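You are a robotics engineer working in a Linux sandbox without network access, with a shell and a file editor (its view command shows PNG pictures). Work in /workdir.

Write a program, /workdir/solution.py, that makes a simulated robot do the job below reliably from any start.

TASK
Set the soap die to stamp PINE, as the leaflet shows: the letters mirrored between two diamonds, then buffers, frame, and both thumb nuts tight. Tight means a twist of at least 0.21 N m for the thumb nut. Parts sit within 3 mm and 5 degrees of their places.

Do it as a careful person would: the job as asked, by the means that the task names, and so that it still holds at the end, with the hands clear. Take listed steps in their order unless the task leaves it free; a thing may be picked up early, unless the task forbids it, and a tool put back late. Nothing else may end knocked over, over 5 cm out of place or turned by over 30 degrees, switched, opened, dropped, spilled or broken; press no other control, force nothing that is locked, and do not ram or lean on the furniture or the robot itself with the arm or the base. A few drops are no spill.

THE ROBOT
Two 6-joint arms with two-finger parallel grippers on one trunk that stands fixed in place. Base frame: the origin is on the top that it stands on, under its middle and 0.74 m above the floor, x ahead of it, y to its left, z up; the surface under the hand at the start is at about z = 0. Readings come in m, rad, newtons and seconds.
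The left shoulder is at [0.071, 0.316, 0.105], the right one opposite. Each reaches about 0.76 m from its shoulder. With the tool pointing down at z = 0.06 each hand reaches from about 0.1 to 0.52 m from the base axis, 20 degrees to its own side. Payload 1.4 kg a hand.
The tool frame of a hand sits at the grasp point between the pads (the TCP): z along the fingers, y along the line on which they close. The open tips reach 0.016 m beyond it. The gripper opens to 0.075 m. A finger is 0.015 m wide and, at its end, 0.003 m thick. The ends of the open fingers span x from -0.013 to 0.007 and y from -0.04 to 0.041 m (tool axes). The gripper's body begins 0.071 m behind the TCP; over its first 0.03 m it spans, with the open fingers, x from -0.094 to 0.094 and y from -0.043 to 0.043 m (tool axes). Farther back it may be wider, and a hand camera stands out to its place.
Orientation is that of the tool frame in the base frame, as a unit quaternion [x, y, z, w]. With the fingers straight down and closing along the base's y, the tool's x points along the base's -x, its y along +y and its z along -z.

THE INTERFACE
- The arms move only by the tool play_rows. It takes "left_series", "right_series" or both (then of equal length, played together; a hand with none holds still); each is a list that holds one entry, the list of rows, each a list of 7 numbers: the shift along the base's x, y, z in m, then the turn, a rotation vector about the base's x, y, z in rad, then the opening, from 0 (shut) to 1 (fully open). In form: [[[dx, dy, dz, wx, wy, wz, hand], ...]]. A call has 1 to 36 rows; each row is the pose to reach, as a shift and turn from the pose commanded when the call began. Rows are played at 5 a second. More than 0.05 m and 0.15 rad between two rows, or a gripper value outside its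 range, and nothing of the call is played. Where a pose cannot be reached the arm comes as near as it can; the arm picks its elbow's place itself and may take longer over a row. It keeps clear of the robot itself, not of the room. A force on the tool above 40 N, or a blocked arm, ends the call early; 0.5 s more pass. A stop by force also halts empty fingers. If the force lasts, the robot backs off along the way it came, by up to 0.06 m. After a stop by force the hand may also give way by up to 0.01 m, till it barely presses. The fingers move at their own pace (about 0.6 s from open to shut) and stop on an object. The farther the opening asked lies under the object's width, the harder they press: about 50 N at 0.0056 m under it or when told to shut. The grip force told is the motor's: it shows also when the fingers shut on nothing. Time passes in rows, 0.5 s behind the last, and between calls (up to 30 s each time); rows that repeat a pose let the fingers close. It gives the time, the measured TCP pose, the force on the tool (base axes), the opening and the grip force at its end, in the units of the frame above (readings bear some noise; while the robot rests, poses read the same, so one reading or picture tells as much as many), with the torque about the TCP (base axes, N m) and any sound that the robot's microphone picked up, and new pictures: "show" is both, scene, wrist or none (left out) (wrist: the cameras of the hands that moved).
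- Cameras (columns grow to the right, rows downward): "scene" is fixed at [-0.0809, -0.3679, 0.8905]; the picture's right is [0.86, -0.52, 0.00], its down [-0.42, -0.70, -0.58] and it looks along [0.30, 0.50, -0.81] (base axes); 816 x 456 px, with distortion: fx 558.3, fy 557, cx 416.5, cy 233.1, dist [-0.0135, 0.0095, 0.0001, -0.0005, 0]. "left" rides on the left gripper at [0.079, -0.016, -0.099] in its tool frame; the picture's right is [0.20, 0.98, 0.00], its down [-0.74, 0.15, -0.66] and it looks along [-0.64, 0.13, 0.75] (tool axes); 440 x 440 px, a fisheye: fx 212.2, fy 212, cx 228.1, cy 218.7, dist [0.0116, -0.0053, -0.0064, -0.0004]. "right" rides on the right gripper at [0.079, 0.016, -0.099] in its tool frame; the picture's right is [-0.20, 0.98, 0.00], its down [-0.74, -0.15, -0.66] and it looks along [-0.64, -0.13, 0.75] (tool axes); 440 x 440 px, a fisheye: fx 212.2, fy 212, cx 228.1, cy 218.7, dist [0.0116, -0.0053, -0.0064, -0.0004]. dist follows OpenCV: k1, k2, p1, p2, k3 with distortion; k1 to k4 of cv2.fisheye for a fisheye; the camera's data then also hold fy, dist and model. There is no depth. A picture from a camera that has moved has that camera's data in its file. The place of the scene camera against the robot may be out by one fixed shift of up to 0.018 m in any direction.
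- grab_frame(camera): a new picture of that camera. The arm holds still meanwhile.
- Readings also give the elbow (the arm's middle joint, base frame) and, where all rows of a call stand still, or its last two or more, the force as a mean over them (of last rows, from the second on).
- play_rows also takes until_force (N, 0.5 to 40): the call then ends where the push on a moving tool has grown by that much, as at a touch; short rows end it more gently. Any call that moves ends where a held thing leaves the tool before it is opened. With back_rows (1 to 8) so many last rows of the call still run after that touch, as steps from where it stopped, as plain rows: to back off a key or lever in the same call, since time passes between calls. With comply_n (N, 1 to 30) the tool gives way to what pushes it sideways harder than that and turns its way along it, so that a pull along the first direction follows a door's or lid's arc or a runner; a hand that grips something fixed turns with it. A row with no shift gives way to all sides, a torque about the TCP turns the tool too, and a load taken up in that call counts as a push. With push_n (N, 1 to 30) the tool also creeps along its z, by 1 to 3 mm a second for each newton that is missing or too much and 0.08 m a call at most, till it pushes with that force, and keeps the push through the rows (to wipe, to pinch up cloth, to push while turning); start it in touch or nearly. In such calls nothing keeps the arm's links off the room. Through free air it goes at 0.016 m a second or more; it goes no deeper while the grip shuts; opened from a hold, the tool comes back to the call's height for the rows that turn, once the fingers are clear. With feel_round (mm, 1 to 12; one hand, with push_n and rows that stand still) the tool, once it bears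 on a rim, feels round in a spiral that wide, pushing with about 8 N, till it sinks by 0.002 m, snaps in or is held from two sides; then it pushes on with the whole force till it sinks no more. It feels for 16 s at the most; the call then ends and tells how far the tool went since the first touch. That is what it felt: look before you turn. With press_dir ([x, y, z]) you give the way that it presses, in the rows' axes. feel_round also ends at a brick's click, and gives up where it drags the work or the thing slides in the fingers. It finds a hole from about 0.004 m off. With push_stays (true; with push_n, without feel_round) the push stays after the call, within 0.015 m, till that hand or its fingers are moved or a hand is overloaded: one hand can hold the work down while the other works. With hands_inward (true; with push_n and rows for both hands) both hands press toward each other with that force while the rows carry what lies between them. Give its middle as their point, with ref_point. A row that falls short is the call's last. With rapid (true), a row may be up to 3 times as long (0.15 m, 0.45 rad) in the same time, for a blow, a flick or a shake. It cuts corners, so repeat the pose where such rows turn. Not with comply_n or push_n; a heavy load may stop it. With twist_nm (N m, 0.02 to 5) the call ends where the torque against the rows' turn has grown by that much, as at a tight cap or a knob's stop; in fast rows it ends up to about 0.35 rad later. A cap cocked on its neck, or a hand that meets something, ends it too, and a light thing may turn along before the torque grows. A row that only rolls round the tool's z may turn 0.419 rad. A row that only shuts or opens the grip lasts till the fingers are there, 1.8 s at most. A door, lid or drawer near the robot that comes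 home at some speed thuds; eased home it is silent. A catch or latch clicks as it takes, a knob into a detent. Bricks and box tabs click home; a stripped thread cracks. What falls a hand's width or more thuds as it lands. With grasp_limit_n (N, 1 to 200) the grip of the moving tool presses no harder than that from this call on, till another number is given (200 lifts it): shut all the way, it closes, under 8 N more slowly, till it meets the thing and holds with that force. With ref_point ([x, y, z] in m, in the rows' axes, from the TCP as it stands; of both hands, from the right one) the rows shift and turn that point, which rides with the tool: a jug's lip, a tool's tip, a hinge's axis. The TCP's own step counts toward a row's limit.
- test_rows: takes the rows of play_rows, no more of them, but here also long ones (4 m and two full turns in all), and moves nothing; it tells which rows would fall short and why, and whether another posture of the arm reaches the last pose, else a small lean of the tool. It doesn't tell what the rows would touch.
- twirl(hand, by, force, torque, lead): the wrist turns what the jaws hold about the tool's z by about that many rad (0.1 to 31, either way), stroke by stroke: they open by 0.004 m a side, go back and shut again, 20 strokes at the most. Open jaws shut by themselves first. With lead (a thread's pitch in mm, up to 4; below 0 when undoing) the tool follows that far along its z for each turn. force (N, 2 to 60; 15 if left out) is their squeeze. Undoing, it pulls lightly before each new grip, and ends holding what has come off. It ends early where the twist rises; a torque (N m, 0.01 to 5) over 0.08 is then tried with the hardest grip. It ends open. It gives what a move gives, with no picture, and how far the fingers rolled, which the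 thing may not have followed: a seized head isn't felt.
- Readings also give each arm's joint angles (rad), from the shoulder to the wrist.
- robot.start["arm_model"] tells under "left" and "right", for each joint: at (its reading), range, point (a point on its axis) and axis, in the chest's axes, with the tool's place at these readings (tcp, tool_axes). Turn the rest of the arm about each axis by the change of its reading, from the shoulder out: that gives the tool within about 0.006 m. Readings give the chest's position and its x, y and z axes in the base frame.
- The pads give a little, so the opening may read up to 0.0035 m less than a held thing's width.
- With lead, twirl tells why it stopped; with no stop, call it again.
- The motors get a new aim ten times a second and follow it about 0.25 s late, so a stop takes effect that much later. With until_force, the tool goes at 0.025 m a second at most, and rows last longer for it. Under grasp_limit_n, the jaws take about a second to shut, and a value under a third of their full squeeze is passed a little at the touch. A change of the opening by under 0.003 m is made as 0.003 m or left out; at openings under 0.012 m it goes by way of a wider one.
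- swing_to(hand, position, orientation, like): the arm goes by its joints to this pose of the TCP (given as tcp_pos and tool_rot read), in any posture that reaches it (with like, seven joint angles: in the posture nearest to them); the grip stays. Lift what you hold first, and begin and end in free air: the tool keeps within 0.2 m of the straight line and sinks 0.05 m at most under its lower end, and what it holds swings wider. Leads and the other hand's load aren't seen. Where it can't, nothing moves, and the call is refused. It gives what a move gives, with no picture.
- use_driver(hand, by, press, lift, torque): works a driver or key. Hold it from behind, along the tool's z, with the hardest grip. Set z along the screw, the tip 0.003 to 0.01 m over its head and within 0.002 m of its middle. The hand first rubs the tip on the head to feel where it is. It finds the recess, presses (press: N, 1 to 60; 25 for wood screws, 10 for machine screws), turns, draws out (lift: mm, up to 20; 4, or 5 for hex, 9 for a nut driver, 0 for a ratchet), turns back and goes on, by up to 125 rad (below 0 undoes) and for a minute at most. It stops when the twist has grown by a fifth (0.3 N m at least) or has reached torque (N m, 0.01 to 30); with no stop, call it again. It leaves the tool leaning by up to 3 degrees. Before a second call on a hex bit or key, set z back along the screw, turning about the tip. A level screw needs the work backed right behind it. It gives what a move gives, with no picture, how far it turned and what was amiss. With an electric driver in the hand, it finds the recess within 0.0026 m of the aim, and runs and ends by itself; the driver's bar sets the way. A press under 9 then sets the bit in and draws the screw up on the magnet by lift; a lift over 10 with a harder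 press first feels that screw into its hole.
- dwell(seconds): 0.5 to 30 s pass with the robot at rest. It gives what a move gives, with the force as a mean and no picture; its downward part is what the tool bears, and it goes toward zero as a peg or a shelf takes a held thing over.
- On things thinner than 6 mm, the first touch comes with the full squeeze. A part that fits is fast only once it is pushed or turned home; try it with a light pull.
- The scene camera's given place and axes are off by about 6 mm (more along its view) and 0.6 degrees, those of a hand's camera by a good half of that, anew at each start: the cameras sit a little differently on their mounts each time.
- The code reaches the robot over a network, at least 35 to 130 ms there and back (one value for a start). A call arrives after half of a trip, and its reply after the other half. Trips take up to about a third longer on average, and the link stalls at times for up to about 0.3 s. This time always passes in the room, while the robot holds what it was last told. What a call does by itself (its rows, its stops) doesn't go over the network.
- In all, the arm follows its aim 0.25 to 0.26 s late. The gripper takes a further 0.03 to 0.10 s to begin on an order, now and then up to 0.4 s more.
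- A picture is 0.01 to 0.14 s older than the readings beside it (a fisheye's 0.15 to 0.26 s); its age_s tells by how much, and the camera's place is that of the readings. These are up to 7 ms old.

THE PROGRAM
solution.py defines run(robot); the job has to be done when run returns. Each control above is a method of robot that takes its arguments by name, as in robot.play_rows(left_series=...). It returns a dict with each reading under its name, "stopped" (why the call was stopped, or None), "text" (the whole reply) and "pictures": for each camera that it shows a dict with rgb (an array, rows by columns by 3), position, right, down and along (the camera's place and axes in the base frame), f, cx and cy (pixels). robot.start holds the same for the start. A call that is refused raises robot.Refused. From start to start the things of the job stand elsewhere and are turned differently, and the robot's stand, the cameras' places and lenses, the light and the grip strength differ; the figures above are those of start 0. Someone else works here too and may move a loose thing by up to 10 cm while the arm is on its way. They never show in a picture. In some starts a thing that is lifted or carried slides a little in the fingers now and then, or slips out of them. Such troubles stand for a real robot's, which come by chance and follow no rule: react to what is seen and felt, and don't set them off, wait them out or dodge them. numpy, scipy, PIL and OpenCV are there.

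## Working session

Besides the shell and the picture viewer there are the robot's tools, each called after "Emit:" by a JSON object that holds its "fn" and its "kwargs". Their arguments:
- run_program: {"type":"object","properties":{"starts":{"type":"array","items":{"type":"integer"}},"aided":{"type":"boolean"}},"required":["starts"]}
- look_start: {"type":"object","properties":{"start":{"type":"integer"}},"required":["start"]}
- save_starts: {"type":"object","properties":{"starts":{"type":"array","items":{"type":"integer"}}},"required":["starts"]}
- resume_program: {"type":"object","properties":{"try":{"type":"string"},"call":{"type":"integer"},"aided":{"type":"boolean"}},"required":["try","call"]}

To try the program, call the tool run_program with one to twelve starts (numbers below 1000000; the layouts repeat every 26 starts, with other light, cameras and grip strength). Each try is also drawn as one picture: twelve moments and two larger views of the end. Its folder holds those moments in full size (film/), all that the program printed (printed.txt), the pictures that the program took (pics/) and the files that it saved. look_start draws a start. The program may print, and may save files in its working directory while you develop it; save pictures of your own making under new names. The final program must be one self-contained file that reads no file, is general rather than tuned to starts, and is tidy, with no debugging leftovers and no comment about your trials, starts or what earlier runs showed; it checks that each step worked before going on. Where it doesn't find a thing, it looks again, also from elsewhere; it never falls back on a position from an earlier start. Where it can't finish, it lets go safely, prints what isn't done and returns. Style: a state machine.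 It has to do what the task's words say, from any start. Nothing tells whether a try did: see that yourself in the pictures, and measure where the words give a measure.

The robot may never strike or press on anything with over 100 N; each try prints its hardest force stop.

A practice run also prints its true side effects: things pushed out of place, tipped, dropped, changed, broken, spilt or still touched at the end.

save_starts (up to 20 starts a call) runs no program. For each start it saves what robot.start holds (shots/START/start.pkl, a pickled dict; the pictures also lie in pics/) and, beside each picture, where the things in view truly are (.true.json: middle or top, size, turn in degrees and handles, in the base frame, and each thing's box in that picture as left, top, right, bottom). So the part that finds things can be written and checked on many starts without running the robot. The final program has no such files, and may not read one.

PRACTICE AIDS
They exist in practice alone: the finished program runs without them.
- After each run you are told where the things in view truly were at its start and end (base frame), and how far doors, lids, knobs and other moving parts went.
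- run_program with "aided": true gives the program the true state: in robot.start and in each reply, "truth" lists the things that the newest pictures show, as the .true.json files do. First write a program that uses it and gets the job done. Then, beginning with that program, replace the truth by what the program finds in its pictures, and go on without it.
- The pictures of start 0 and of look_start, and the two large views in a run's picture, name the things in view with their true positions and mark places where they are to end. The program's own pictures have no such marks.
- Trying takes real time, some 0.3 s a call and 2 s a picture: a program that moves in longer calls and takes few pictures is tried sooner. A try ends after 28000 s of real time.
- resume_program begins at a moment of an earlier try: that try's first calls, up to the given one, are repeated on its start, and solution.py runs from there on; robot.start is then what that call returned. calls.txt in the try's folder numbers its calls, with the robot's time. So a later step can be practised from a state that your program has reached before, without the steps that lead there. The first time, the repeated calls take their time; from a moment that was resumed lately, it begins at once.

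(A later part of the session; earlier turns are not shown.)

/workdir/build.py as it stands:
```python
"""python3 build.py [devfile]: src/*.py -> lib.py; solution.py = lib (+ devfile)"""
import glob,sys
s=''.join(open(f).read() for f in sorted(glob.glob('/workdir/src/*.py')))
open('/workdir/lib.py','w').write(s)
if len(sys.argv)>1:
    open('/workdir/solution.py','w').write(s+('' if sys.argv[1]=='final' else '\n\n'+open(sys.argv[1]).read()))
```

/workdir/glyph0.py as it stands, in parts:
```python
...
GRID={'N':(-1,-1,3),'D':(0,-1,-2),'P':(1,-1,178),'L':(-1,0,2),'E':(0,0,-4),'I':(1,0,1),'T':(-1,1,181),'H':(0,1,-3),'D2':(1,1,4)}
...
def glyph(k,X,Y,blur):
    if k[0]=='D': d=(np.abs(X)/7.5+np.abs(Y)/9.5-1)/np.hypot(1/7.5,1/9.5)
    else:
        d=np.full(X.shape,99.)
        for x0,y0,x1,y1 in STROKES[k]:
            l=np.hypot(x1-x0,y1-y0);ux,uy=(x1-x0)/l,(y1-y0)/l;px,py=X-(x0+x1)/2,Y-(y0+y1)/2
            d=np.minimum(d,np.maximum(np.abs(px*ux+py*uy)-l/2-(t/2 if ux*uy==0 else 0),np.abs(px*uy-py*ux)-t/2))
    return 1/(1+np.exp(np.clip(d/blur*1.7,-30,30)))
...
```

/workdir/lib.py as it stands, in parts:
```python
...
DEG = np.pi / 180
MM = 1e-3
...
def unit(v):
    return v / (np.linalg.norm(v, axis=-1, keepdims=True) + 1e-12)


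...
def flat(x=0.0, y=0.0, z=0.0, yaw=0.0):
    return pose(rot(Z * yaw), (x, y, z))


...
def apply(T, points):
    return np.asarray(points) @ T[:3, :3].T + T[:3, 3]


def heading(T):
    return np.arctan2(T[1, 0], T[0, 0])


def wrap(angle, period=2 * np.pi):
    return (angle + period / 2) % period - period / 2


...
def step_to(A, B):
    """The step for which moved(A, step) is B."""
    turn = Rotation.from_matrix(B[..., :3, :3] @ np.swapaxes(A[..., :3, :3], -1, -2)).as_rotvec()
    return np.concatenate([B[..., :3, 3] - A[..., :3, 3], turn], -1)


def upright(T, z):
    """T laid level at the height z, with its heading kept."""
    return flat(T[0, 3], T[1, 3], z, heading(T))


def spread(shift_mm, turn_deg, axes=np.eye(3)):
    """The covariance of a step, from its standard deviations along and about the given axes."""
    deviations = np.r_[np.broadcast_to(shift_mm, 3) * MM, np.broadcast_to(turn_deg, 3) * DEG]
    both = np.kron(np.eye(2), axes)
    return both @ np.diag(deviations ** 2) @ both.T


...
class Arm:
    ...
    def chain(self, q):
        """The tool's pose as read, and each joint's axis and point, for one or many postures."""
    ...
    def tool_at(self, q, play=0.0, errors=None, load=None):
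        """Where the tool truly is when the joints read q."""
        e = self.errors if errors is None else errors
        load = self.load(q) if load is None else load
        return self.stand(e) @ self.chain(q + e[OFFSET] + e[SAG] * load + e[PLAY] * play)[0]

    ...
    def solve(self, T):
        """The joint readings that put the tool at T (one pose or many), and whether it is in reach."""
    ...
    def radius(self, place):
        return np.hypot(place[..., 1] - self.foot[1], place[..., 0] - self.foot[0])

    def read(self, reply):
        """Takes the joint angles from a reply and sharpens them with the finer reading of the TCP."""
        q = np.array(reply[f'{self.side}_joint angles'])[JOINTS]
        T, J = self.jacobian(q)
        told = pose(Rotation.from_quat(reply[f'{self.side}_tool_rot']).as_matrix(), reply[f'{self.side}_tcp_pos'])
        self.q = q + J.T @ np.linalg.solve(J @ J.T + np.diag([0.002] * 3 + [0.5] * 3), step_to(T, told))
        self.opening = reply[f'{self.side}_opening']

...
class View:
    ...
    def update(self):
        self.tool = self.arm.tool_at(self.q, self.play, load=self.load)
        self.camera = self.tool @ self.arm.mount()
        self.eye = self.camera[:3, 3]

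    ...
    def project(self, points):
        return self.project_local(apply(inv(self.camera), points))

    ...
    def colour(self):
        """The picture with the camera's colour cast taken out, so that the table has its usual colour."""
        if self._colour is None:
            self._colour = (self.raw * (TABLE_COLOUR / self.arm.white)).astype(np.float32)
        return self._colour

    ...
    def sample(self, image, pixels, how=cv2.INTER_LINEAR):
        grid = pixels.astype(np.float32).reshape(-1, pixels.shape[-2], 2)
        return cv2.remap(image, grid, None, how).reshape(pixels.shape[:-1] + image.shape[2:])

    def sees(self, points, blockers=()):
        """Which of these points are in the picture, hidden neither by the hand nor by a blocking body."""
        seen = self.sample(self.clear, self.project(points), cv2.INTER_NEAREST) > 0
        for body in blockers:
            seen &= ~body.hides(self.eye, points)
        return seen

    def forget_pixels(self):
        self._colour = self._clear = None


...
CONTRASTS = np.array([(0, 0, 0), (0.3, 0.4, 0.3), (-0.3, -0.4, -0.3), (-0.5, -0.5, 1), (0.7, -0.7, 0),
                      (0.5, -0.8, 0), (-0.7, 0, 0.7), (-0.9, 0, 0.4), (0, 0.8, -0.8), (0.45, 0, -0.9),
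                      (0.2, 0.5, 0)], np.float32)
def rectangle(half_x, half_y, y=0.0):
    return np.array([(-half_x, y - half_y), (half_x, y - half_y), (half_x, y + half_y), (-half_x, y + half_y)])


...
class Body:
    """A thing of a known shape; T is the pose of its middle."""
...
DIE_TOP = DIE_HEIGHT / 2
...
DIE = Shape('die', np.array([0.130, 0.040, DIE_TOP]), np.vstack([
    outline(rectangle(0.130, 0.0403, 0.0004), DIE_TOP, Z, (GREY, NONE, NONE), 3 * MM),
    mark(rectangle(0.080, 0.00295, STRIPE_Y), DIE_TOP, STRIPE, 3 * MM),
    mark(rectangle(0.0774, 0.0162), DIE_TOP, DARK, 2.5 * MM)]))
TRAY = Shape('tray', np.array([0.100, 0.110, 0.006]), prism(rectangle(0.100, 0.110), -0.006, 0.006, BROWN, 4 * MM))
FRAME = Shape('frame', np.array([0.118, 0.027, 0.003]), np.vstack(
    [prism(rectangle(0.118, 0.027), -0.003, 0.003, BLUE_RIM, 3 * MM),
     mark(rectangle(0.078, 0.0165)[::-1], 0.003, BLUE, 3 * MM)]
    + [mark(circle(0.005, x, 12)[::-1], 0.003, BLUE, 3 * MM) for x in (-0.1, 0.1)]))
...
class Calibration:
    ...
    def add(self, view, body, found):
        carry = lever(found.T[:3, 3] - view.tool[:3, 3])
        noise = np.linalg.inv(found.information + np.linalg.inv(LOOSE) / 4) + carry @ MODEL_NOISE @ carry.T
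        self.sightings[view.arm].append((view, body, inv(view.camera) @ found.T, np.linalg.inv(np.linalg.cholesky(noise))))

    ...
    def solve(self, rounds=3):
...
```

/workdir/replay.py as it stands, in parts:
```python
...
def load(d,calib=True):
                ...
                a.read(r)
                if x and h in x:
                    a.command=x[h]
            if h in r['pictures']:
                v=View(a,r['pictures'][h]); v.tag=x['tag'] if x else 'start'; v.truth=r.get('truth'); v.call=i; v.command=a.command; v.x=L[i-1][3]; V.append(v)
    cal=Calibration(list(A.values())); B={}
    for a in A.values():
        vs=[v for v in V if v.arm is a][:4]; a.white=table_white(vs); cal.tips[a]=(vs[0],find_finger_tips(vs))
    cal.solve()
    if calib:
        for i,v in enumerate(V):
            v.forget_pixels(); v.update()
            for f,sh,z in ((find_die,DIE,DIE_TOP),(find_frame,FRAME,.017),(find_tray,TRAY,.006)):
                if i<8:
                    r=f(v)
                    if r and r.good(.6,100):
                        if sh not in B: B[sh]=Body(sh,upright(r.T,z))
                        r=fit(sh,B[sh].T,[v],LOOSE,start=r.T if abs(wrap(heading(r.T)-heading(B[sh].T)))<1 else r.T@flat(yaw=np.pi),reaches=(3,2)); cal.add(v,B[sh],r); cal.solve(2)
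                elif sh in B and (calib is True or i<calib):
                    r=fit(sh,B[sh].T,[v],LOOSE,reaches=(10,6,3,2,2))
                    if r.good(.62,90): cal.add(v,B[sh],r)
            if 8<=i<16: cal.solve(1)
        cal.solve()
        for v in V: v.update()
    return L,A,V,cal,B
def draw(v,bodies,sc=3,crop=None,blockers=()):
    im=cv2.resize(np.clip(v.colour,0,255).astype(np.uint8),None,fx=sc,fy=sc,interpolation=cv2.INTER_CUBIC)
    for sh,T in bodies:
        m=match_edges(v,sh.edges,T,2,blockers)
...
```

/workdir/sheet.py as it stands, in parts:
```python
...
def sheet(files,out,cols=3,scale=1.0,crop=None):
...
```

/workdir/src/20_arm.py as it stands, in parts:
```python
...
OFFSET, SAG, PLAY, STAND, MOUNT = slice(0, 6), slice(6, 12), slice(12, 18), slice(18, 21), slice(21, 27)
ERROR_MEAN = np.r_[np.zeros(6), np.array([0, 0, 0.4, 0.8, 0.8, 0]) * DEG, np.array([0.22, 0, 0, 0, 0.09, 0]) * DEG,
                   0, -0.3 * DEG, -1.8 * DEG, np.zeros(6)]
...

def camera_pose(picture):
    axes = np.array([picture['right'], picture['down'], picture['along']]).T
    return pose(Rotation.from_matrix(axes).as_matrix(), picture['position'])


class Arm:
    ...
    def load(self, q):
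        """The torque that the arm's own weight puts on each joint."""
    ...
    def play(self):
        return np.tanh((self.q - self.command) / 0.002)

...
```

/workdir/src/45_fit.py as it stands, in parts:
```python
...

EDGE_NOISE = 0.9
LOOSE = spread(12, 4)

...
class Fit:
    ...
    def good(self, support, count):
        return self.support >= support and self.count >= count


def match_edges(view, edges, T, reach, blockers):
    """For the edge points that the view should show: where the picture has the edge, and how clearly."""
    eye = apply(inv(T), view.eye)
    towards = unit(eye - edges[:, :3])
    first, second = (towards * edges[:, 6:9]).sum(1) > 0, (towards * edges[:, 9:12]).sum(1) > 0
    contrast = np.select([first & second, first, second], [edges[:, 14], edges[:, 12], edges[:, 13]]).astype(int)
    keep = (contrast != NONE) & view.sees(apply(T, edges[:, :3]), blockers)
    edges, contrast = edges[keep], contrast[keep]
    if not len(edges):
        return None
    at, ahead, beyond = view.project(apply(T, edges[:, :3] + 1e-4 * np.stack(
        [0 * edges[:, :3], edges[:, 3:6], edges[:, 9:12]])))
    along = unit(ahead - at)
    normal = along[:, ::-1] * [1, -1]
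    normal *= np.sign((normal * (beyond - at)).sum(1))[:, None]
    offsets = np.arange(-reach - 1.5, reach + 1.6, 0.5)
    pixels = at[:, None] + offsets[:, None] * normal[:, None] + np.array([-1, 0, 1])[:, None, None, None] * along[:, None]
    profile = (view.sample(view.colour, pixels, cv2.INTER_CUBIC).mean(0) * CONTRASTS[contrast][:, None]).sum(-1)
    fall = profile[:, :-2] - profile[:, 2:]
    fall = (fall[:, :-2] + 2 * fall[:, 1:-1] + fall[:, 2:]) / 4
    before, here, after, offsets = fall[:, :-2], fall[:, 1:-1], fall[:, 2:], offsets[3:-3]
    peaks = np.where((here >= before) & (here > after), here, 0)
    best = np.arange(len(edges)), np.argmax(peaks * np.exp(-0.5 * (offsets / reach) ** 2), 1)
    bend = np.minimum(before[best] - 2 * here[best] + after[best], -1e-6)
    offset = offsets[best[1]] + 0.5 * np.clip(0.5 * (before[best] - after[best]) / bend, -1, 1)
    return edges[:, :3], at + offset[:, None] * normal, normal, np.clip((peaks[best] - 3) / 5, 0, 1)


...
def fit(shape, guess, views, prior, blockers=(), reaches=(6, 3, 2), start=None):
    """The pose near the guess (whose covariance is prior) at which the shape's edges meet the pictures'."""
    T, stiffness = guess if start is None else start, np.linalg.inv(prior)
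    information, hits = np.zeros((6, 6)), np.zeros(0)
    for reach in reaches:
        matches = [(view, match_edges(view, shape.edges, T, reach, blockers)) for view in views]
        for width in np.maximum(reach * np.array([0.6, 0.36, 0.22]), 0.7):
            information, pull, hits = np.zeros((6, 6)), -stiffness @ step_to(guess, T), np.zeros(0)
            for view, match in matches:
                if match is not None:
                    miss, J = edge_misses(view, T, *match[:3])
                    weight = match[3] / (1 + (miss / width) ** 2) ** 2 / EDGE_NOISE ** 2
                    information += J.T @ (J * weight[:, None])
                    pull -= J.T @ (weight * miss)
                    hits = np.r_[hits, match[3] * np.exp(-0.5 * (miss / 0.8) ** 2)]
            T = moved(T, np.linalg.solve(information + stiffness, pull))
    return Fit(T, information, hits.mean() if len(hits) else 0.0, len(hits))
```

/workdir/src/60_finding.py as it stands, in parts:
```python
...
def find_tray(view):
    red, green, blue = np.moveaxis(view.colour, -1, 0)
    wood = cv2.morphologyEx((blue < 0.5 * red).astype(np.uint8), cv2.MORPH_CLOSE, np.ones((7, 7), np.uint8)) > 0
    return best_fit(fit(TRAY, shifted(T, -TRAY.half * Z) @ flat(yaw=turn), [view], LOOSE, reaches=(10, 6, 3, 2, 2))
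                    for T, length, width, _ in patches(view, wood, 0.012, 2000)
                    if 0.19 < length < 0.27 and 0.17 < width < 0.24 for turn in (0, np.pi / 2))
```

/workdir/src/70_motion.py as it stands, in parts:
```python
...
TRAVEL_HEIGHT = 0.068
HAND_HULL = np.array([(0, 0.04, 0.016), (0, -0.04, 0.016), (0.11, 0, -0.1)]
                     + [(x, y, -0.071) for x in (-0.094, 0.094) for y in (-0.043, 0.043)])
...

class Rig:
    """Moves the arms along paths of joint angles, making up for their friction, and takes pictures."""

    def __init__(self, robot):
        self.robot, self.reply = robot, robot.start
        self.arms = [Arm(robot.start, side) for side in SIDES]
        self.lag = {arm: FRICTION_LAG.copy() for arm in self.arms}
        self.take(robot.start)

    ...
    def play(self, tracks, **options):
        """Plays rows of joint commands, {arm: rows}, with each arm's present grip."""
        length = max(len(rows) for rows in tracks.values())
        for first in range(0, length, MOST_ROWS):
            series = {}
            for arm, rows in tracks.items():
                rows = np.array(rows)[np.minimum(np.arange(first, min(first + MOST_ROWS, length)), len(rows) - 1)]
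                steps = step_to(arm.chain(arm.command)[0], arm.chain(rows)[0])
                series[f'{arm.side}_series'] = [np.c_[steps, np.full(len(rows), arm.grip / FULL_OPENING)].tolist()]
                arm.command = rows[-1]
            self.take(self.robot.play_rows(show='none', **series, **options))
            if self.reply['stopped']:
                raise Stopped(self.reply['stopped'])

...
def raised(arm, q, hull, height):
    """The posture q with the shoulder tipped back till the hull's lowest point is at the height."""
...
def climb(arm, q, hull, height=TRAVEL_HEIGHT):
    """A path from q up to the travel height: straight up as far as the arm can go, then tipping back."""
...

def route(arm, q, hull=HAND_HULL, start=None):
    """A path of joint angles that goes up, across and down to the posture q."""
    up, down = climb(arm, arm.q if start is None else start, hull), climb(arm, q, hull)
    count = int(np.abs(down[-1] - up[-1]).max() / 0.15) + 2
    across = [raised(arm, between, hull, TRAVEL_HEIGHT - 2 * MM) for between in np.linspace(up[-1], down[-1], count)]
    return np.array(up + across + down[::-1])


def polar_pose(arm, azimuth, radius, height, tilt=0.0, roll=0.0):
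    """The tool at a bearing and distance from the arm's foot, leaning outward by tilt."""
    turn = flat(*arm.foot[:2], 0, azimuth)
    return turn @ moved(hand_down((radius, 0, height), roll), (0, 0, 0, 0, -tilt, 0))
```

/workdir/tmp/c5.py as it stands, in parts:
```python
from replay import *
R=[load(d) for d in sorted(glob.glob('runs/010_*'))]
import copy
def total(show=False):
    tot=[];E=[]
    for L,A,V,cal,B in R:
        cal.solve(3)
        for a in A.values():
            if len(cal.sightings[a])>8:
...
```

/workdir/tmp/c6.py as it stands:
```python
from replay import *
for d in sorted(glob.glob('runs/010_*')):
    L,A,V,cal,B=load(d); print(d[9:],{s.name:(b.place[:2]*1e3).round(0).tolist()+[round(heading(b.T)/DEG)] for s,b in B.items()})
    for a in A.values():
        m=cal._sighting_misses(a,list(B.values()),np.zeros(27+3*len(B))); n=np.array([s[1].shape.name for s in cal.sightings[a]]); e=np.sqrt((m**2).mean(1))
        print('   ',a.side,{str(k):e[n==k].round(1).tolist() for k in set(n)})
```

```bash
cd /workdir; python3 - <<'E'
p='src/45_fit.py'; s=open(p).read()
s=s.replace("EDGE_NOISE = 0.9\n","EDGE_NOISE, EDGE_BIAS = 0.9, 0.25\n")
s=s.replace("return edges[:, :3], at + offset[:, None] * normal, normal, np.clip((peaks[best] - 3) / 5, 0, 1)","return edges[:, :3], at + offset[:, None] * normal, normal, np.clip((peaks[best] - 3) / 5, 0, 1), contrast")
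s=s.replace("""                    information += J.T @ (J * weight[:, None])
                    pull -= J.T @ (weight * miss)
""","""                    kinds = np.eye(len(CONTRASTS))[match[4]] * weight[:, None]
                    shared = J.T @ kinds / (kinds.sum(0) + EDGE_BIAS ** -2)
                    gain = J.T * weight - shared @ kinds.T
                    information += gain @ J
                    pull -= gain @ miss
""")
open(p,'w').write(s)
p='src/70_motion.py'; s=open(p).read()
s=s.replace("""        length = max(len(rows) for rows in tracks.values())
""","""        tracks = {arm: short_rows(arm, rows) for arm, rows in tracks.items()}
        length = max(len(rows) for rows in tracks.values())
""")
s=s.replace("rows = np.array(rows)[np.minimum","rows = rows[np.minimum")
s=s.replace("""class Rig:""","""def short_rows(arm, rows):
    \"\"\"The rows, with more put in between where a step is longer than the robot takes.\"\"\"
    rows = np.vstack([arm.command, rows])
    tools = arm.chain(rows)[0]
    steps = step_to(tools[:-1], tools[1:])
    parts = np.maximum(np.linalg.norm(steps[:, :3], axis=1) / 0.047, np.linalg.norm(steps[:, 3:], axis=1) / 0.144)
    return np.vstack([np.linspace(a, b, int(n) + 2)[1:] for a, b, n in zip(rows, rows[1:], parts)])


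class Rig:""")
a=s.index("def route("); b=s.index("def polar_pose")
s=s[:a]+'''def route(arm, q, hull=HAND_HULL, swing_radius=0.2):
    """A path of joint angles that goes up, across and down to the posture q. For a wide swing the hand is
    first drawn in to the swing radius, which keeps it clear of tall things farther out."""
    up, down = climb(arm, arm.q, hull), climb(arm, q, hull)
    corners = [up[-1], down[-1]]
    radii = [arm.radius(arm.tool_at(corner)[:3, 3]) for corner in corners]
    if abs(corners[0][0] - corners[1][0]) > 20 * DEG and max(radii) > swing_radius + 0.03:
        inner = arm.solve(polar_pose(arm, 0, swing_radius, 0.1))[0]
        corners[1:1] = [np.r_[corner[0], inner[1:5], corner[5]] for corner, radius in zip(corners, radii)
                        if radius > swing_radius + 0.03]
    across = [raised(arm, between, hull, TRAVEL_HEIGHT - 2 * MM) for a, b in zip(corners, corners[1:])
              for between in np.linspace(a, b, int(np.abs(b - a).max() / 0.15) + 2)]
    return np.array(up + across + down[::-1])


'''+s[b:]
open(p,'w').write(s)
p='src/60_finding.py'; s=open(p).read()
s=s.replace("if 0.19 < length < 0.27 and 0.17 < width < 0.24","if 0.205 < length < 0.26 and 0.187 < width < 0.235")
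open(p,'w').write(s)
p='replay.py'; s=open(p).read()
a=s.index("    if calib:"); b=s.index("        cal.solve()\n        for v in V: v.update()")
s=s[:a]+'''    if calib:
        for v in V: v.forget_pixels(); v.update()
        for f,sh,z in ((find_die,DIE,DIE_TOP),(find_frame,FRAME,.017),(find_tray,TRAY,.006)):
            c=[(r.support**3*r.count,r,v) for v in V[:8] for r in [f(v)] if r and r.good(.6,100)]
            if c:
                _,r,v=max(c,key=lambda x:x[0]); B[sh]=Body(sh,upright(r.T,z)); cal.add(v,B[sh],r); cal.solve(); v.used=getattr(v,'used',[])+[sh]
                for _,r,v in c:
                    if sh not in getattr(v,'used',[]):
                        r=fit(sh,B[sh].T,[v],LOOSE,start=r.T@flat(yaw=np.round(wrap(heading(B[sh].T)-heading(r.T))/(np.pi/2))*np.pi/2),reaches=(5,3,2))
                        if r.good(.62,90): cal.add(v,B[sh],r); cal.solve(2); v.used=getattr(v,'used',[])+[sh]
                for v in V: v.update()
        for i,v in enumerate(V):
            v.update()
            for sh in B:
                if sh not in getattr(v,'used',[]) and (calib is True or i<calib) and np.linalg.norm(v.eye-B[sh].place)<.45:
                    r=fit(sh,B[sh].T,[v],LOOSE,reaches=(10,6,3,2,2) if i<16 else (5,3,2))
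                    if r.good(.62,90): cal.add(v,B[sh],r)
            if i<16: cal.solve(1)
'''+s[b:]
open(p,'w').write(s)
E
python3 build.py; ./py tmp/c6.py; ./py tmp/c5.py
```

```text
start1 {'die': [232.0, -297.0, -89], 'tray': [250.0, 13.0, -100]}
    left {'die': [1.5, 0.4, 3.9, 0.5], 'tray': [1.9, 1.3, 0.9, 1.0, 0.8, 0.4, 0.4, 0.4, 0.6]}
    right {'die': [0.5, 0.3, 0.5, 0.6, 0.3, 0.7, 0.3, 0.9, 0.3, 0.7, 0.4], 'tray': [0.8, 0.8, 0.7]}
start10 {'die': [321.0, 147.0, -91], 'frame': [413.0, -49.0, 84], 'tray': [336.0, 419.0, 112]}
    left {'die': [0.7, 0.6, 2.1, 0.3, 0.8, 0.3, 0.9, 0.5, 0.4, 0.5], 'frame': [0.7, 0.4, 1.0, 0.5, 0.5, 0.5, 0.5], 'tray': [0.7, 0.7, 0.6, 1.6, 0.6, 0.8, 0.7, 0.7]}
    right {'die': [0.4, 0.8, 0.3, 4.0, 1.2, 0.7], 'frame': [0.6, 1.5, 0.6, 0.8, 0.7, 0.5, 0.4, 1.6, 1.9, 2.2, 0.8, 1.2, 0.8, 0.7, 0.6]}
start14 {'die': [379.0, -125.0, -44], 'frame': [653.0, -327.0, 129], 'tray': [206.0, 104.0, 152]}
    left {'die': [1.4, 0.5, 0.6, 0.6, 1.0], 'tray': [1.0, 1.6, 0.7, 0.7, 1.1, 0.4, 0.5, 0.6, 0.7, 0.9, 1.6]}
    right {'die': [0.9, 0.7, 0.7, 0.4], 'frame': [0.5, 0.4, 0.7], 'tray': [0.7]}
start18 {'die': [305.0, -156.0, -92], 'frame': [282.0, -518.0, 98], 'tray': [378.0, 159.0, 90]}
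    left {'die': [0.5], 'tray': [0.9, 0.6, 1.1, 0.6, 0.8, 1.9, 0.5, 0.7, 0.3, 0.9, 0.6, 1.2, 0.2]}
    right {'die': [0.8, 0.7, 1.3, 0.5, 0.6, 0.9, 0.9, 1.6], 'frame': [1.3, 0.6, 0.9, 1.2, 1.7, 0.5, 0.7, 1.2, 3.0, 0.4, 0.4, 0.4, 0.8], 'tray': [0.5, 0.6, 1.0]}
start19 {'die': [316.0, 262.0, -88], 'frame': [384.0, -26.0, 86], 'tray': [317.0, 593.0, 122]}
    left {'die': [0.7, 0.7, 1.0, 0.6, 0.6, 0.6, 0.8, 0.4, 1.2, 0.3, 0.6], 'frame': [0.6, 0.7, 0.7, 0.8], 'tray': [0.9, 0.7, 0.7, 0.6, 0.4, 0.4]}
    right {'die': [0.6], 'frame': [0.7, 0.7, 0.9, 0.6, 1.3, 0.9, 0.7, 0.9, 1.2, 2.2, 0.4, 0.2, 0.6, 0.8]}
start23 {'die': [328.0, -245.0, -89], 'frame': [342.0, -556.0, 75], 'tray': [309.0, 49.0, 98]}
    left {'die': [0.6, 0.3], 'tray': [0.9, 0.8, 0.5, 0.6, 0.5, 0.4, 0.6, 0.3, 0.7]}
    right {'die': [0.7, 0.9, 0.8, 0.5, 0.6, 0.8, 0.5, 1.7, 0.4, 0.5], 'frame': [0.3, 0.9, 1.4, 1.1, 1.3, 0.5, 0.7], 'tray': [1.0, 0.3, 0.9, 0.7]}
start4 {'die': [315.0, 155.0, -90], 'frame': [412.0, -171.0, 55], 'tray': [238.0, 470.0, -97]}
    left {'die': [1.1, 1.0, 0.4, 0.7, 0.4, 1.1, 0.6, 0.5, 0.6], 'frame': [0.8, 0.8, 0.4], 'tray': [0.7, 0.5, 0.7, 0.7, 0.3, 0.3, 0.7, 0.5]}
    right {'die': [0.3, 0.5, 1.1, 0.6], 'frame': [0.6, 0.7, 0.8, 0.7, 0.4, 2.0, 0.6, 0.8, 1.2]}
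start8 {'die': [261.0, -297.0, -90], 'frame': [384.0, -579.0, 125], 'tray': [241.0, -9.0, 99]}
    left {'tray': [0.4, 0.6]}
    right {'die': [0.8, 0.6, 0.5, 0.7, 0.8, 0.9, 0.4, 0.7, 0.4, 0.3, 0.8, 0.5, 0.5], 'frame': [0.5, 1.3, 0.7, 0.9, 0.5, 1.3, 0.7, 1.1, 0.7], 'tray': [0.8, 0.6, 0.9, 0.7, 0.3, 0.5, 0.6]}
none
  cost 1134 257 rms [0.88 1.1  0.81 1.1  1.01 0.71] play [0. 0. 0. 0. 0. 0.] [0. 0. 0. 0. 0. 0.]
0.001
  cost 1041 257 rms [0.83 1.02 0.79 1.07 0.99 0.65] play [ 0.03  0.01 -0.02  0.02 -0.02  0.01] [0.07 0.05 0.04 0.05 0.03 0.04]
0.002
  cost 1038 257 rms [0.82 1.01 0.79 1.07 0.99 0.65] play [ 0.03  0.01 -0.02  0.02 -0.02  0.02] [0.08 0.05 0.04 0.05 0.03 0.04]
0.004
  cost 1039 257 rms [0.82 1.02 0.79 1.08 0.99 0.64] play [ 0.05  0.01 -0.03  0.03 -0.02  0.02] [0.09 0.05 0.05 0.06 0.04 0.04]
0.008
  cost 1048 257 rms [0.83 1.03 0.79 1.08 0.99 0.64] play [ 0.07  0.01 -0.03  0.03 -0.02  0.03] [0.11 0.05 0.05 0.07 0.04 0.04]
way
  cost 1037 257 rms [0.81 1.01 0.78 1.07 0.99 0.66] play [ 0.07  0.01 -0.03 -0.03 -0.01  0.  ] [0.05 0.03 0.02 0.04 0.04 0.03]
  mean [-0.05  0.76 -1.02 -0.17 -0.21 -1.76  0.    0.03  0.27  0.66  0.71 -0.    0.07  0.01 -0.03 -0.03 -0.01  0.   -0.9  -0.08 -1.27  0.1   0.43 -0.26 -0.18  0.11 -0.19] 
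  sd [1.34 0.74 0.57 2.04 1.33 1.15 0.   0.03 0.05 0.18 0.24 0.   0.05 0.03 0.02 0.04 0.04 0.03 1.13 0.19 0.39 2.56 1.83 3.87 0.19 0.25 0.17]
```

```bash
cd /workdir; python3 - <<'E'
p='src/20_arm.py'; s=open(p).read()
a=s.index("ERROR_MEAN ="); b=s.index("def camera_pose")
s=s[:a]+'''ERROR_MEAN = np.r_[np.zeros(6), np.array([0, 0.03, 0.25, 0.8, 0.8, 0]) * DEG, np.array([0.08, 0, 0, 0, 0, 0]) * DEG,
                   0, 0, -1.3 * DEG, np.zeros(6)]
ERROR_SPREAD = np.r_[np.array([2, 2, 2, 3, 3, 5]) * DEG, np.array([0.01, 0.08, 0.12, 0.4, 0.6, 0.01]) * DEG,
                     np.array([0.1, 0.03, 0.03, 0.03, 0.04, 0.04]) * DEG, 1.5 * MM, 0.3 * DEG, 0.5 * DEG,
                     np.array([3, 3, 7]) * MM, np.full(3, 0.4 * DEG)]


'''+s[b:]
s=s.replace("np.tanh((self.q - self.command) / 0.002)","np.tanh((self.q - self.command) / 0.004)")
open(p,'w').write(s)
E
python3 build.py; cat > tmp/c7.py <<'E'
from replay import *; from sheet import sheet
ims=[]
for d in sorted(glob.glob('runs/010_*'))+['runs/009_start0']:
    L,A,V,cal,B=load(d); n=0; seen=set()
    for v in V[::-1]:
        if v.tag[0]=='hover' and v.tag[1] in('thumb nut','rubber buffer') and tuple(v.tag[2]) not in seen:
            seen.add(tuple(v.tag[2]))
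            if v.tag[1]=='thumb nut' or v.tag[2][2]<.0135: ims.append(draw(v,[],2.5,(np.array(v.tag[2]),48)))
sheet(ims,'tmp/s.png',7,1)
E
./py tmp/c7.py
```

```text
(no output)
```

View /workdir/tmp/s.png

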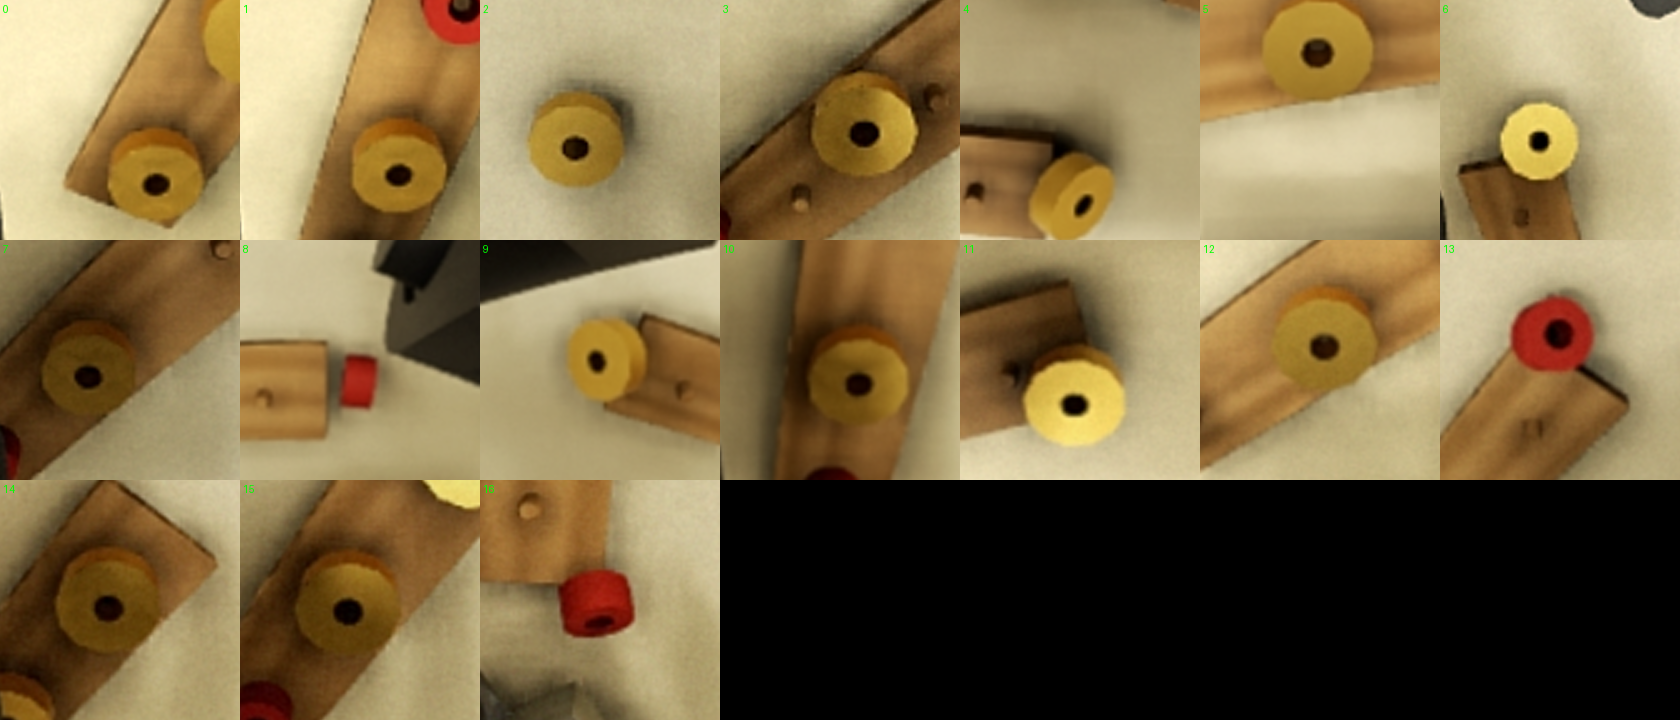

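```bash
cd /workdir; cat > tmp/c8.py <<'E'
from replay import *; from sheet import sheet
ims=[]
for d in ('runs/010_start10','runs/010_start23'):
    L,A,V,cal,B=load(d)
    vs=[v for v in V if v.tag[0]=='hover' and 'letter e' in v.tag[1]]
    ims.append(draw(vs[0],[],4,(B[TRAY].place+[0,0,.02],115)))
sheet(ims,'tmp/s.png',2,1)
E
./py tmp/c8.py
```

```text
(no output)
```

View /workdir/tmp/s.png

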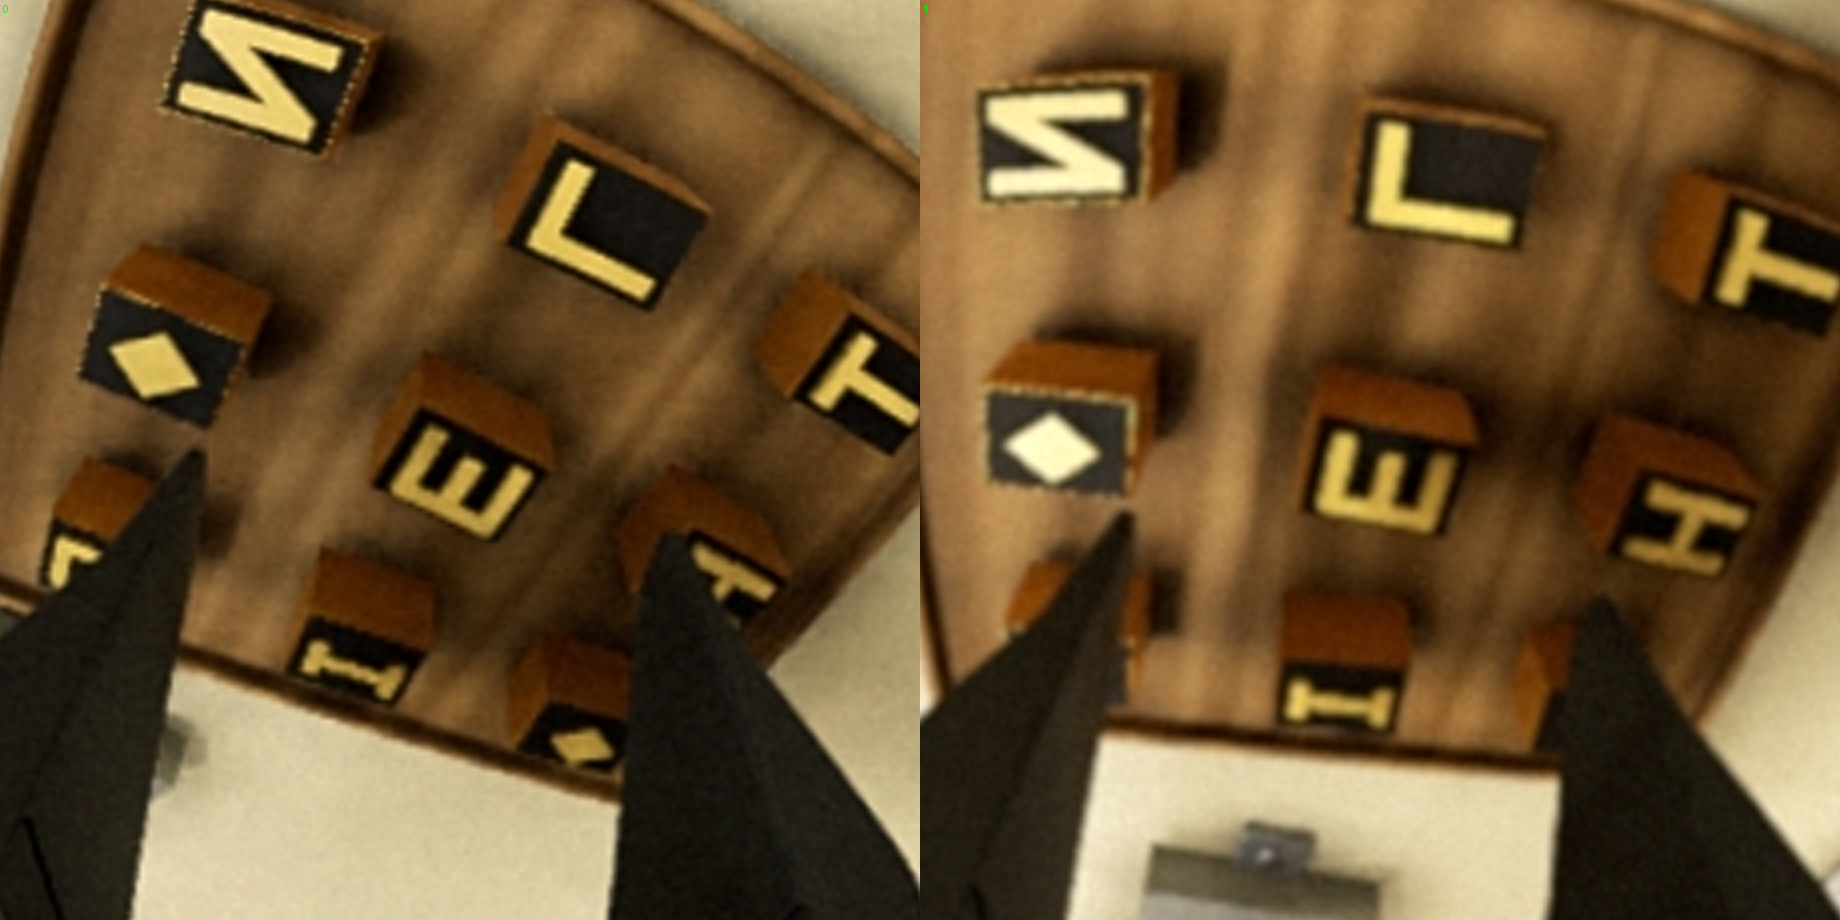

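```bash
cd /workdir; cat > tmp/c9.py <<'E'
from replay import *; from sheet import sheet
from glyph0 import GRID,glyph
from scipy.optimize import least_squares
acc={k:[] for k in GRID}
Xg,Yg=np.meshgrid(np.arange(-14,14.01,.125),np.arange(18,-18.01,-.125)); P=np.stack([Xg,Yg,0*Xg],-1)*MM
xs,ys=Xg[24:-24:4,24:-24:4],Yg[24:-24:4,24:-24:4]; Ps=np.stack([xs,ys,0*xs],-1)*MM
for d in sorted(glob.glob('runs/010_*'))+['runs/009_start0']:
    L,A,V,cal,B=load(d)
    for v in V:
        if np.linalg.norm(v.eye-B[TRAY].place)>.25: continue
        r=fit(TRAY,B[TRAY].T,[v],spread(1.5,.4),reaches=(3,2)); T=r.T
        if np.cos(heading(T)+1.3)<0: T=T@flat(yaw=np.pi)
        for k,(a,b,y) in GRID.items():
            Tb=T@flat(.056*a,.062*b,.027,y*DEG); w=v.eye-Tb[:3,3]
            if np.linalg.norm(w)>.16 or unit(w)[2]<.75 or not v.sees(apply(Tb,np.c_[rectangle(.013,.017),[0]*4])).all(): continue
            M=glyph(k,xs,ys,.7); M=(M-M.mean())/M.std(); g=v.colour[...,1]
            def res(s):
                im=v.sample(g,v.project(apply(Tb@flat(s[0]*MM,s[1]*MM,0,s[2]*DEG),Ps)),cv2.INTER_CUBIC); return ((im-im.mean())/im.std()-M).ravel()
            s=least_squares(res,np.ones(3)*.01,diff_step=None,jac=lambda s:np.stack([(res(s+e*.2)-res(s-e*.2))/.4 for e in np.eye(3)],1)).x
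            if (res(s)**2).mean()<.6:
                im=v.sample(v.colour,v.project(apply(Tb@flat(s[0]*MM,s[1]*MM,0,s[2]*DEG),P)),cv2.INTER_CUBIC); acc[k].append(im/np.percentile(im[...,1],95)*220)
ims=[]
for k,a in acc.items():
    print(k,len(a),end='; ')
    if not a: continue
    im=np.clip(np.mean(a,0),0,255).astype(np.uint8); m=(im[...,1]>125).astype(np.uint8); m[:28]=0;m[-28:]=0;m[:,:28]=0;m[:,-28:]=0
    for c in cv2.findContours(m,cv2.RETR_CCOMP,cv2.CHAIN_APPROX_NONE)[0]:
        if len(c)>60: p=cv2.approxPolyDP(c,5,True)[:,0]; print([(round(float(Xg[0,x]),1),round(float(Yg[y,0]),1)) for x,y in p])
    im=cv2.resize(im,None,fx=2,fy=2)
    for x in range(-14,15,2): im[::4,min((x+14)*16,im.shape[1]-1)]=(255,0,0) if x%10 else (0,255,255)
    for y in range(-18,19,2): im[min((18-y)*16,im.shape[0]-1),::4]=(255,0,0) if y%10 else (0,255,255)
    ims.append(im)
sheet(ims[:8],'tmp/s.png',4,1)
E
./py tmp/c9.py
```

```text
N 10; [(-7.8, 11.2), (-8.4, -10.8), (-4.0, -10.6), (4.1, 2.0), (4.2, -10.9), (7.8, -11.4), (8.2, 10.8), (4.1, 10.6), (-4.0, -2.1), (-4.1, 10.6)]
D 10; [(-0.2, 8.9), (-7.0, -0.4), (0.1, -9.0), (7.0, 0.2)]
P 9; [(-4.9, 12.0), (-8.2, 8.9), (-8.2, 0.6), (-4.9, -2.1), (3.5, -2.5), (3.9, -10.0), (7.4, -10.6), (8.0, 11.6)]
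[(-4.1, 7.9), (3.8, 7.9), (4.0, 2.1), (-4.0, 1.9)]
L 8; [(7.2, 10.9), (3.9, 10.2), (4.1, -7.2), (-7.9, -8.0), (-7.9, -12.0), (8.0, -11.5)]
E 12; [(-8.0, 11.1), (-7.9, 7.4), (4.1, 7.0), (3.8, 2.0), (-5.4, 2.0), (-6.4, 0.1), (-5.6, -2.0), (3.6, -2.0), (4.2, -6.4), (3.6, -7.4), (-7.8, -7.4), (-8.1, -11.1), (7.9, -11.1), (7.9, 11.0)]
I 9; [(-4.8, 11.2), (-5.1, 7.9), (-2.0, 6.5), (-1.9, -6.6), (-5.1, -7.8), (-5.1, -10.8), (4.9, -11.1), (5.0, -7.5), (2.0, -6.8), (2.0, 6.8), (5.1, 7.6), (5.2, 10.6), (4.0, 11.4)]
T 5; [(7.9, 11.8), (-8.2, 11.2), (-8.0, 8.1), (-2.8, 7.9), (-1.9, 7.0), (-1.4, -10.9), (1.4, -10.9), (2.0, -10.0), (2.0, 7.1), (8.0, 8.0)]
H 7; [(-7.8, 11.4), (-8.0, -11.1), (-4.4, -11.1), (-4.2, -2.5), (-2.6, -1.9), (4.0, -2.1), (4.4, -10.8), (7.9, -11.2), (8.0, 11.0), (4.5, 11.0), (4.0, 2.1), (-3.5, 2.0), (-4.2, 2.8), (-4.5, 11.0)]
D2 4; [(0.2, 8.9), (-6.9, 0.2), (-0.1, -9.0), (7.1, -0.4), (6.6, 1.4)]
```

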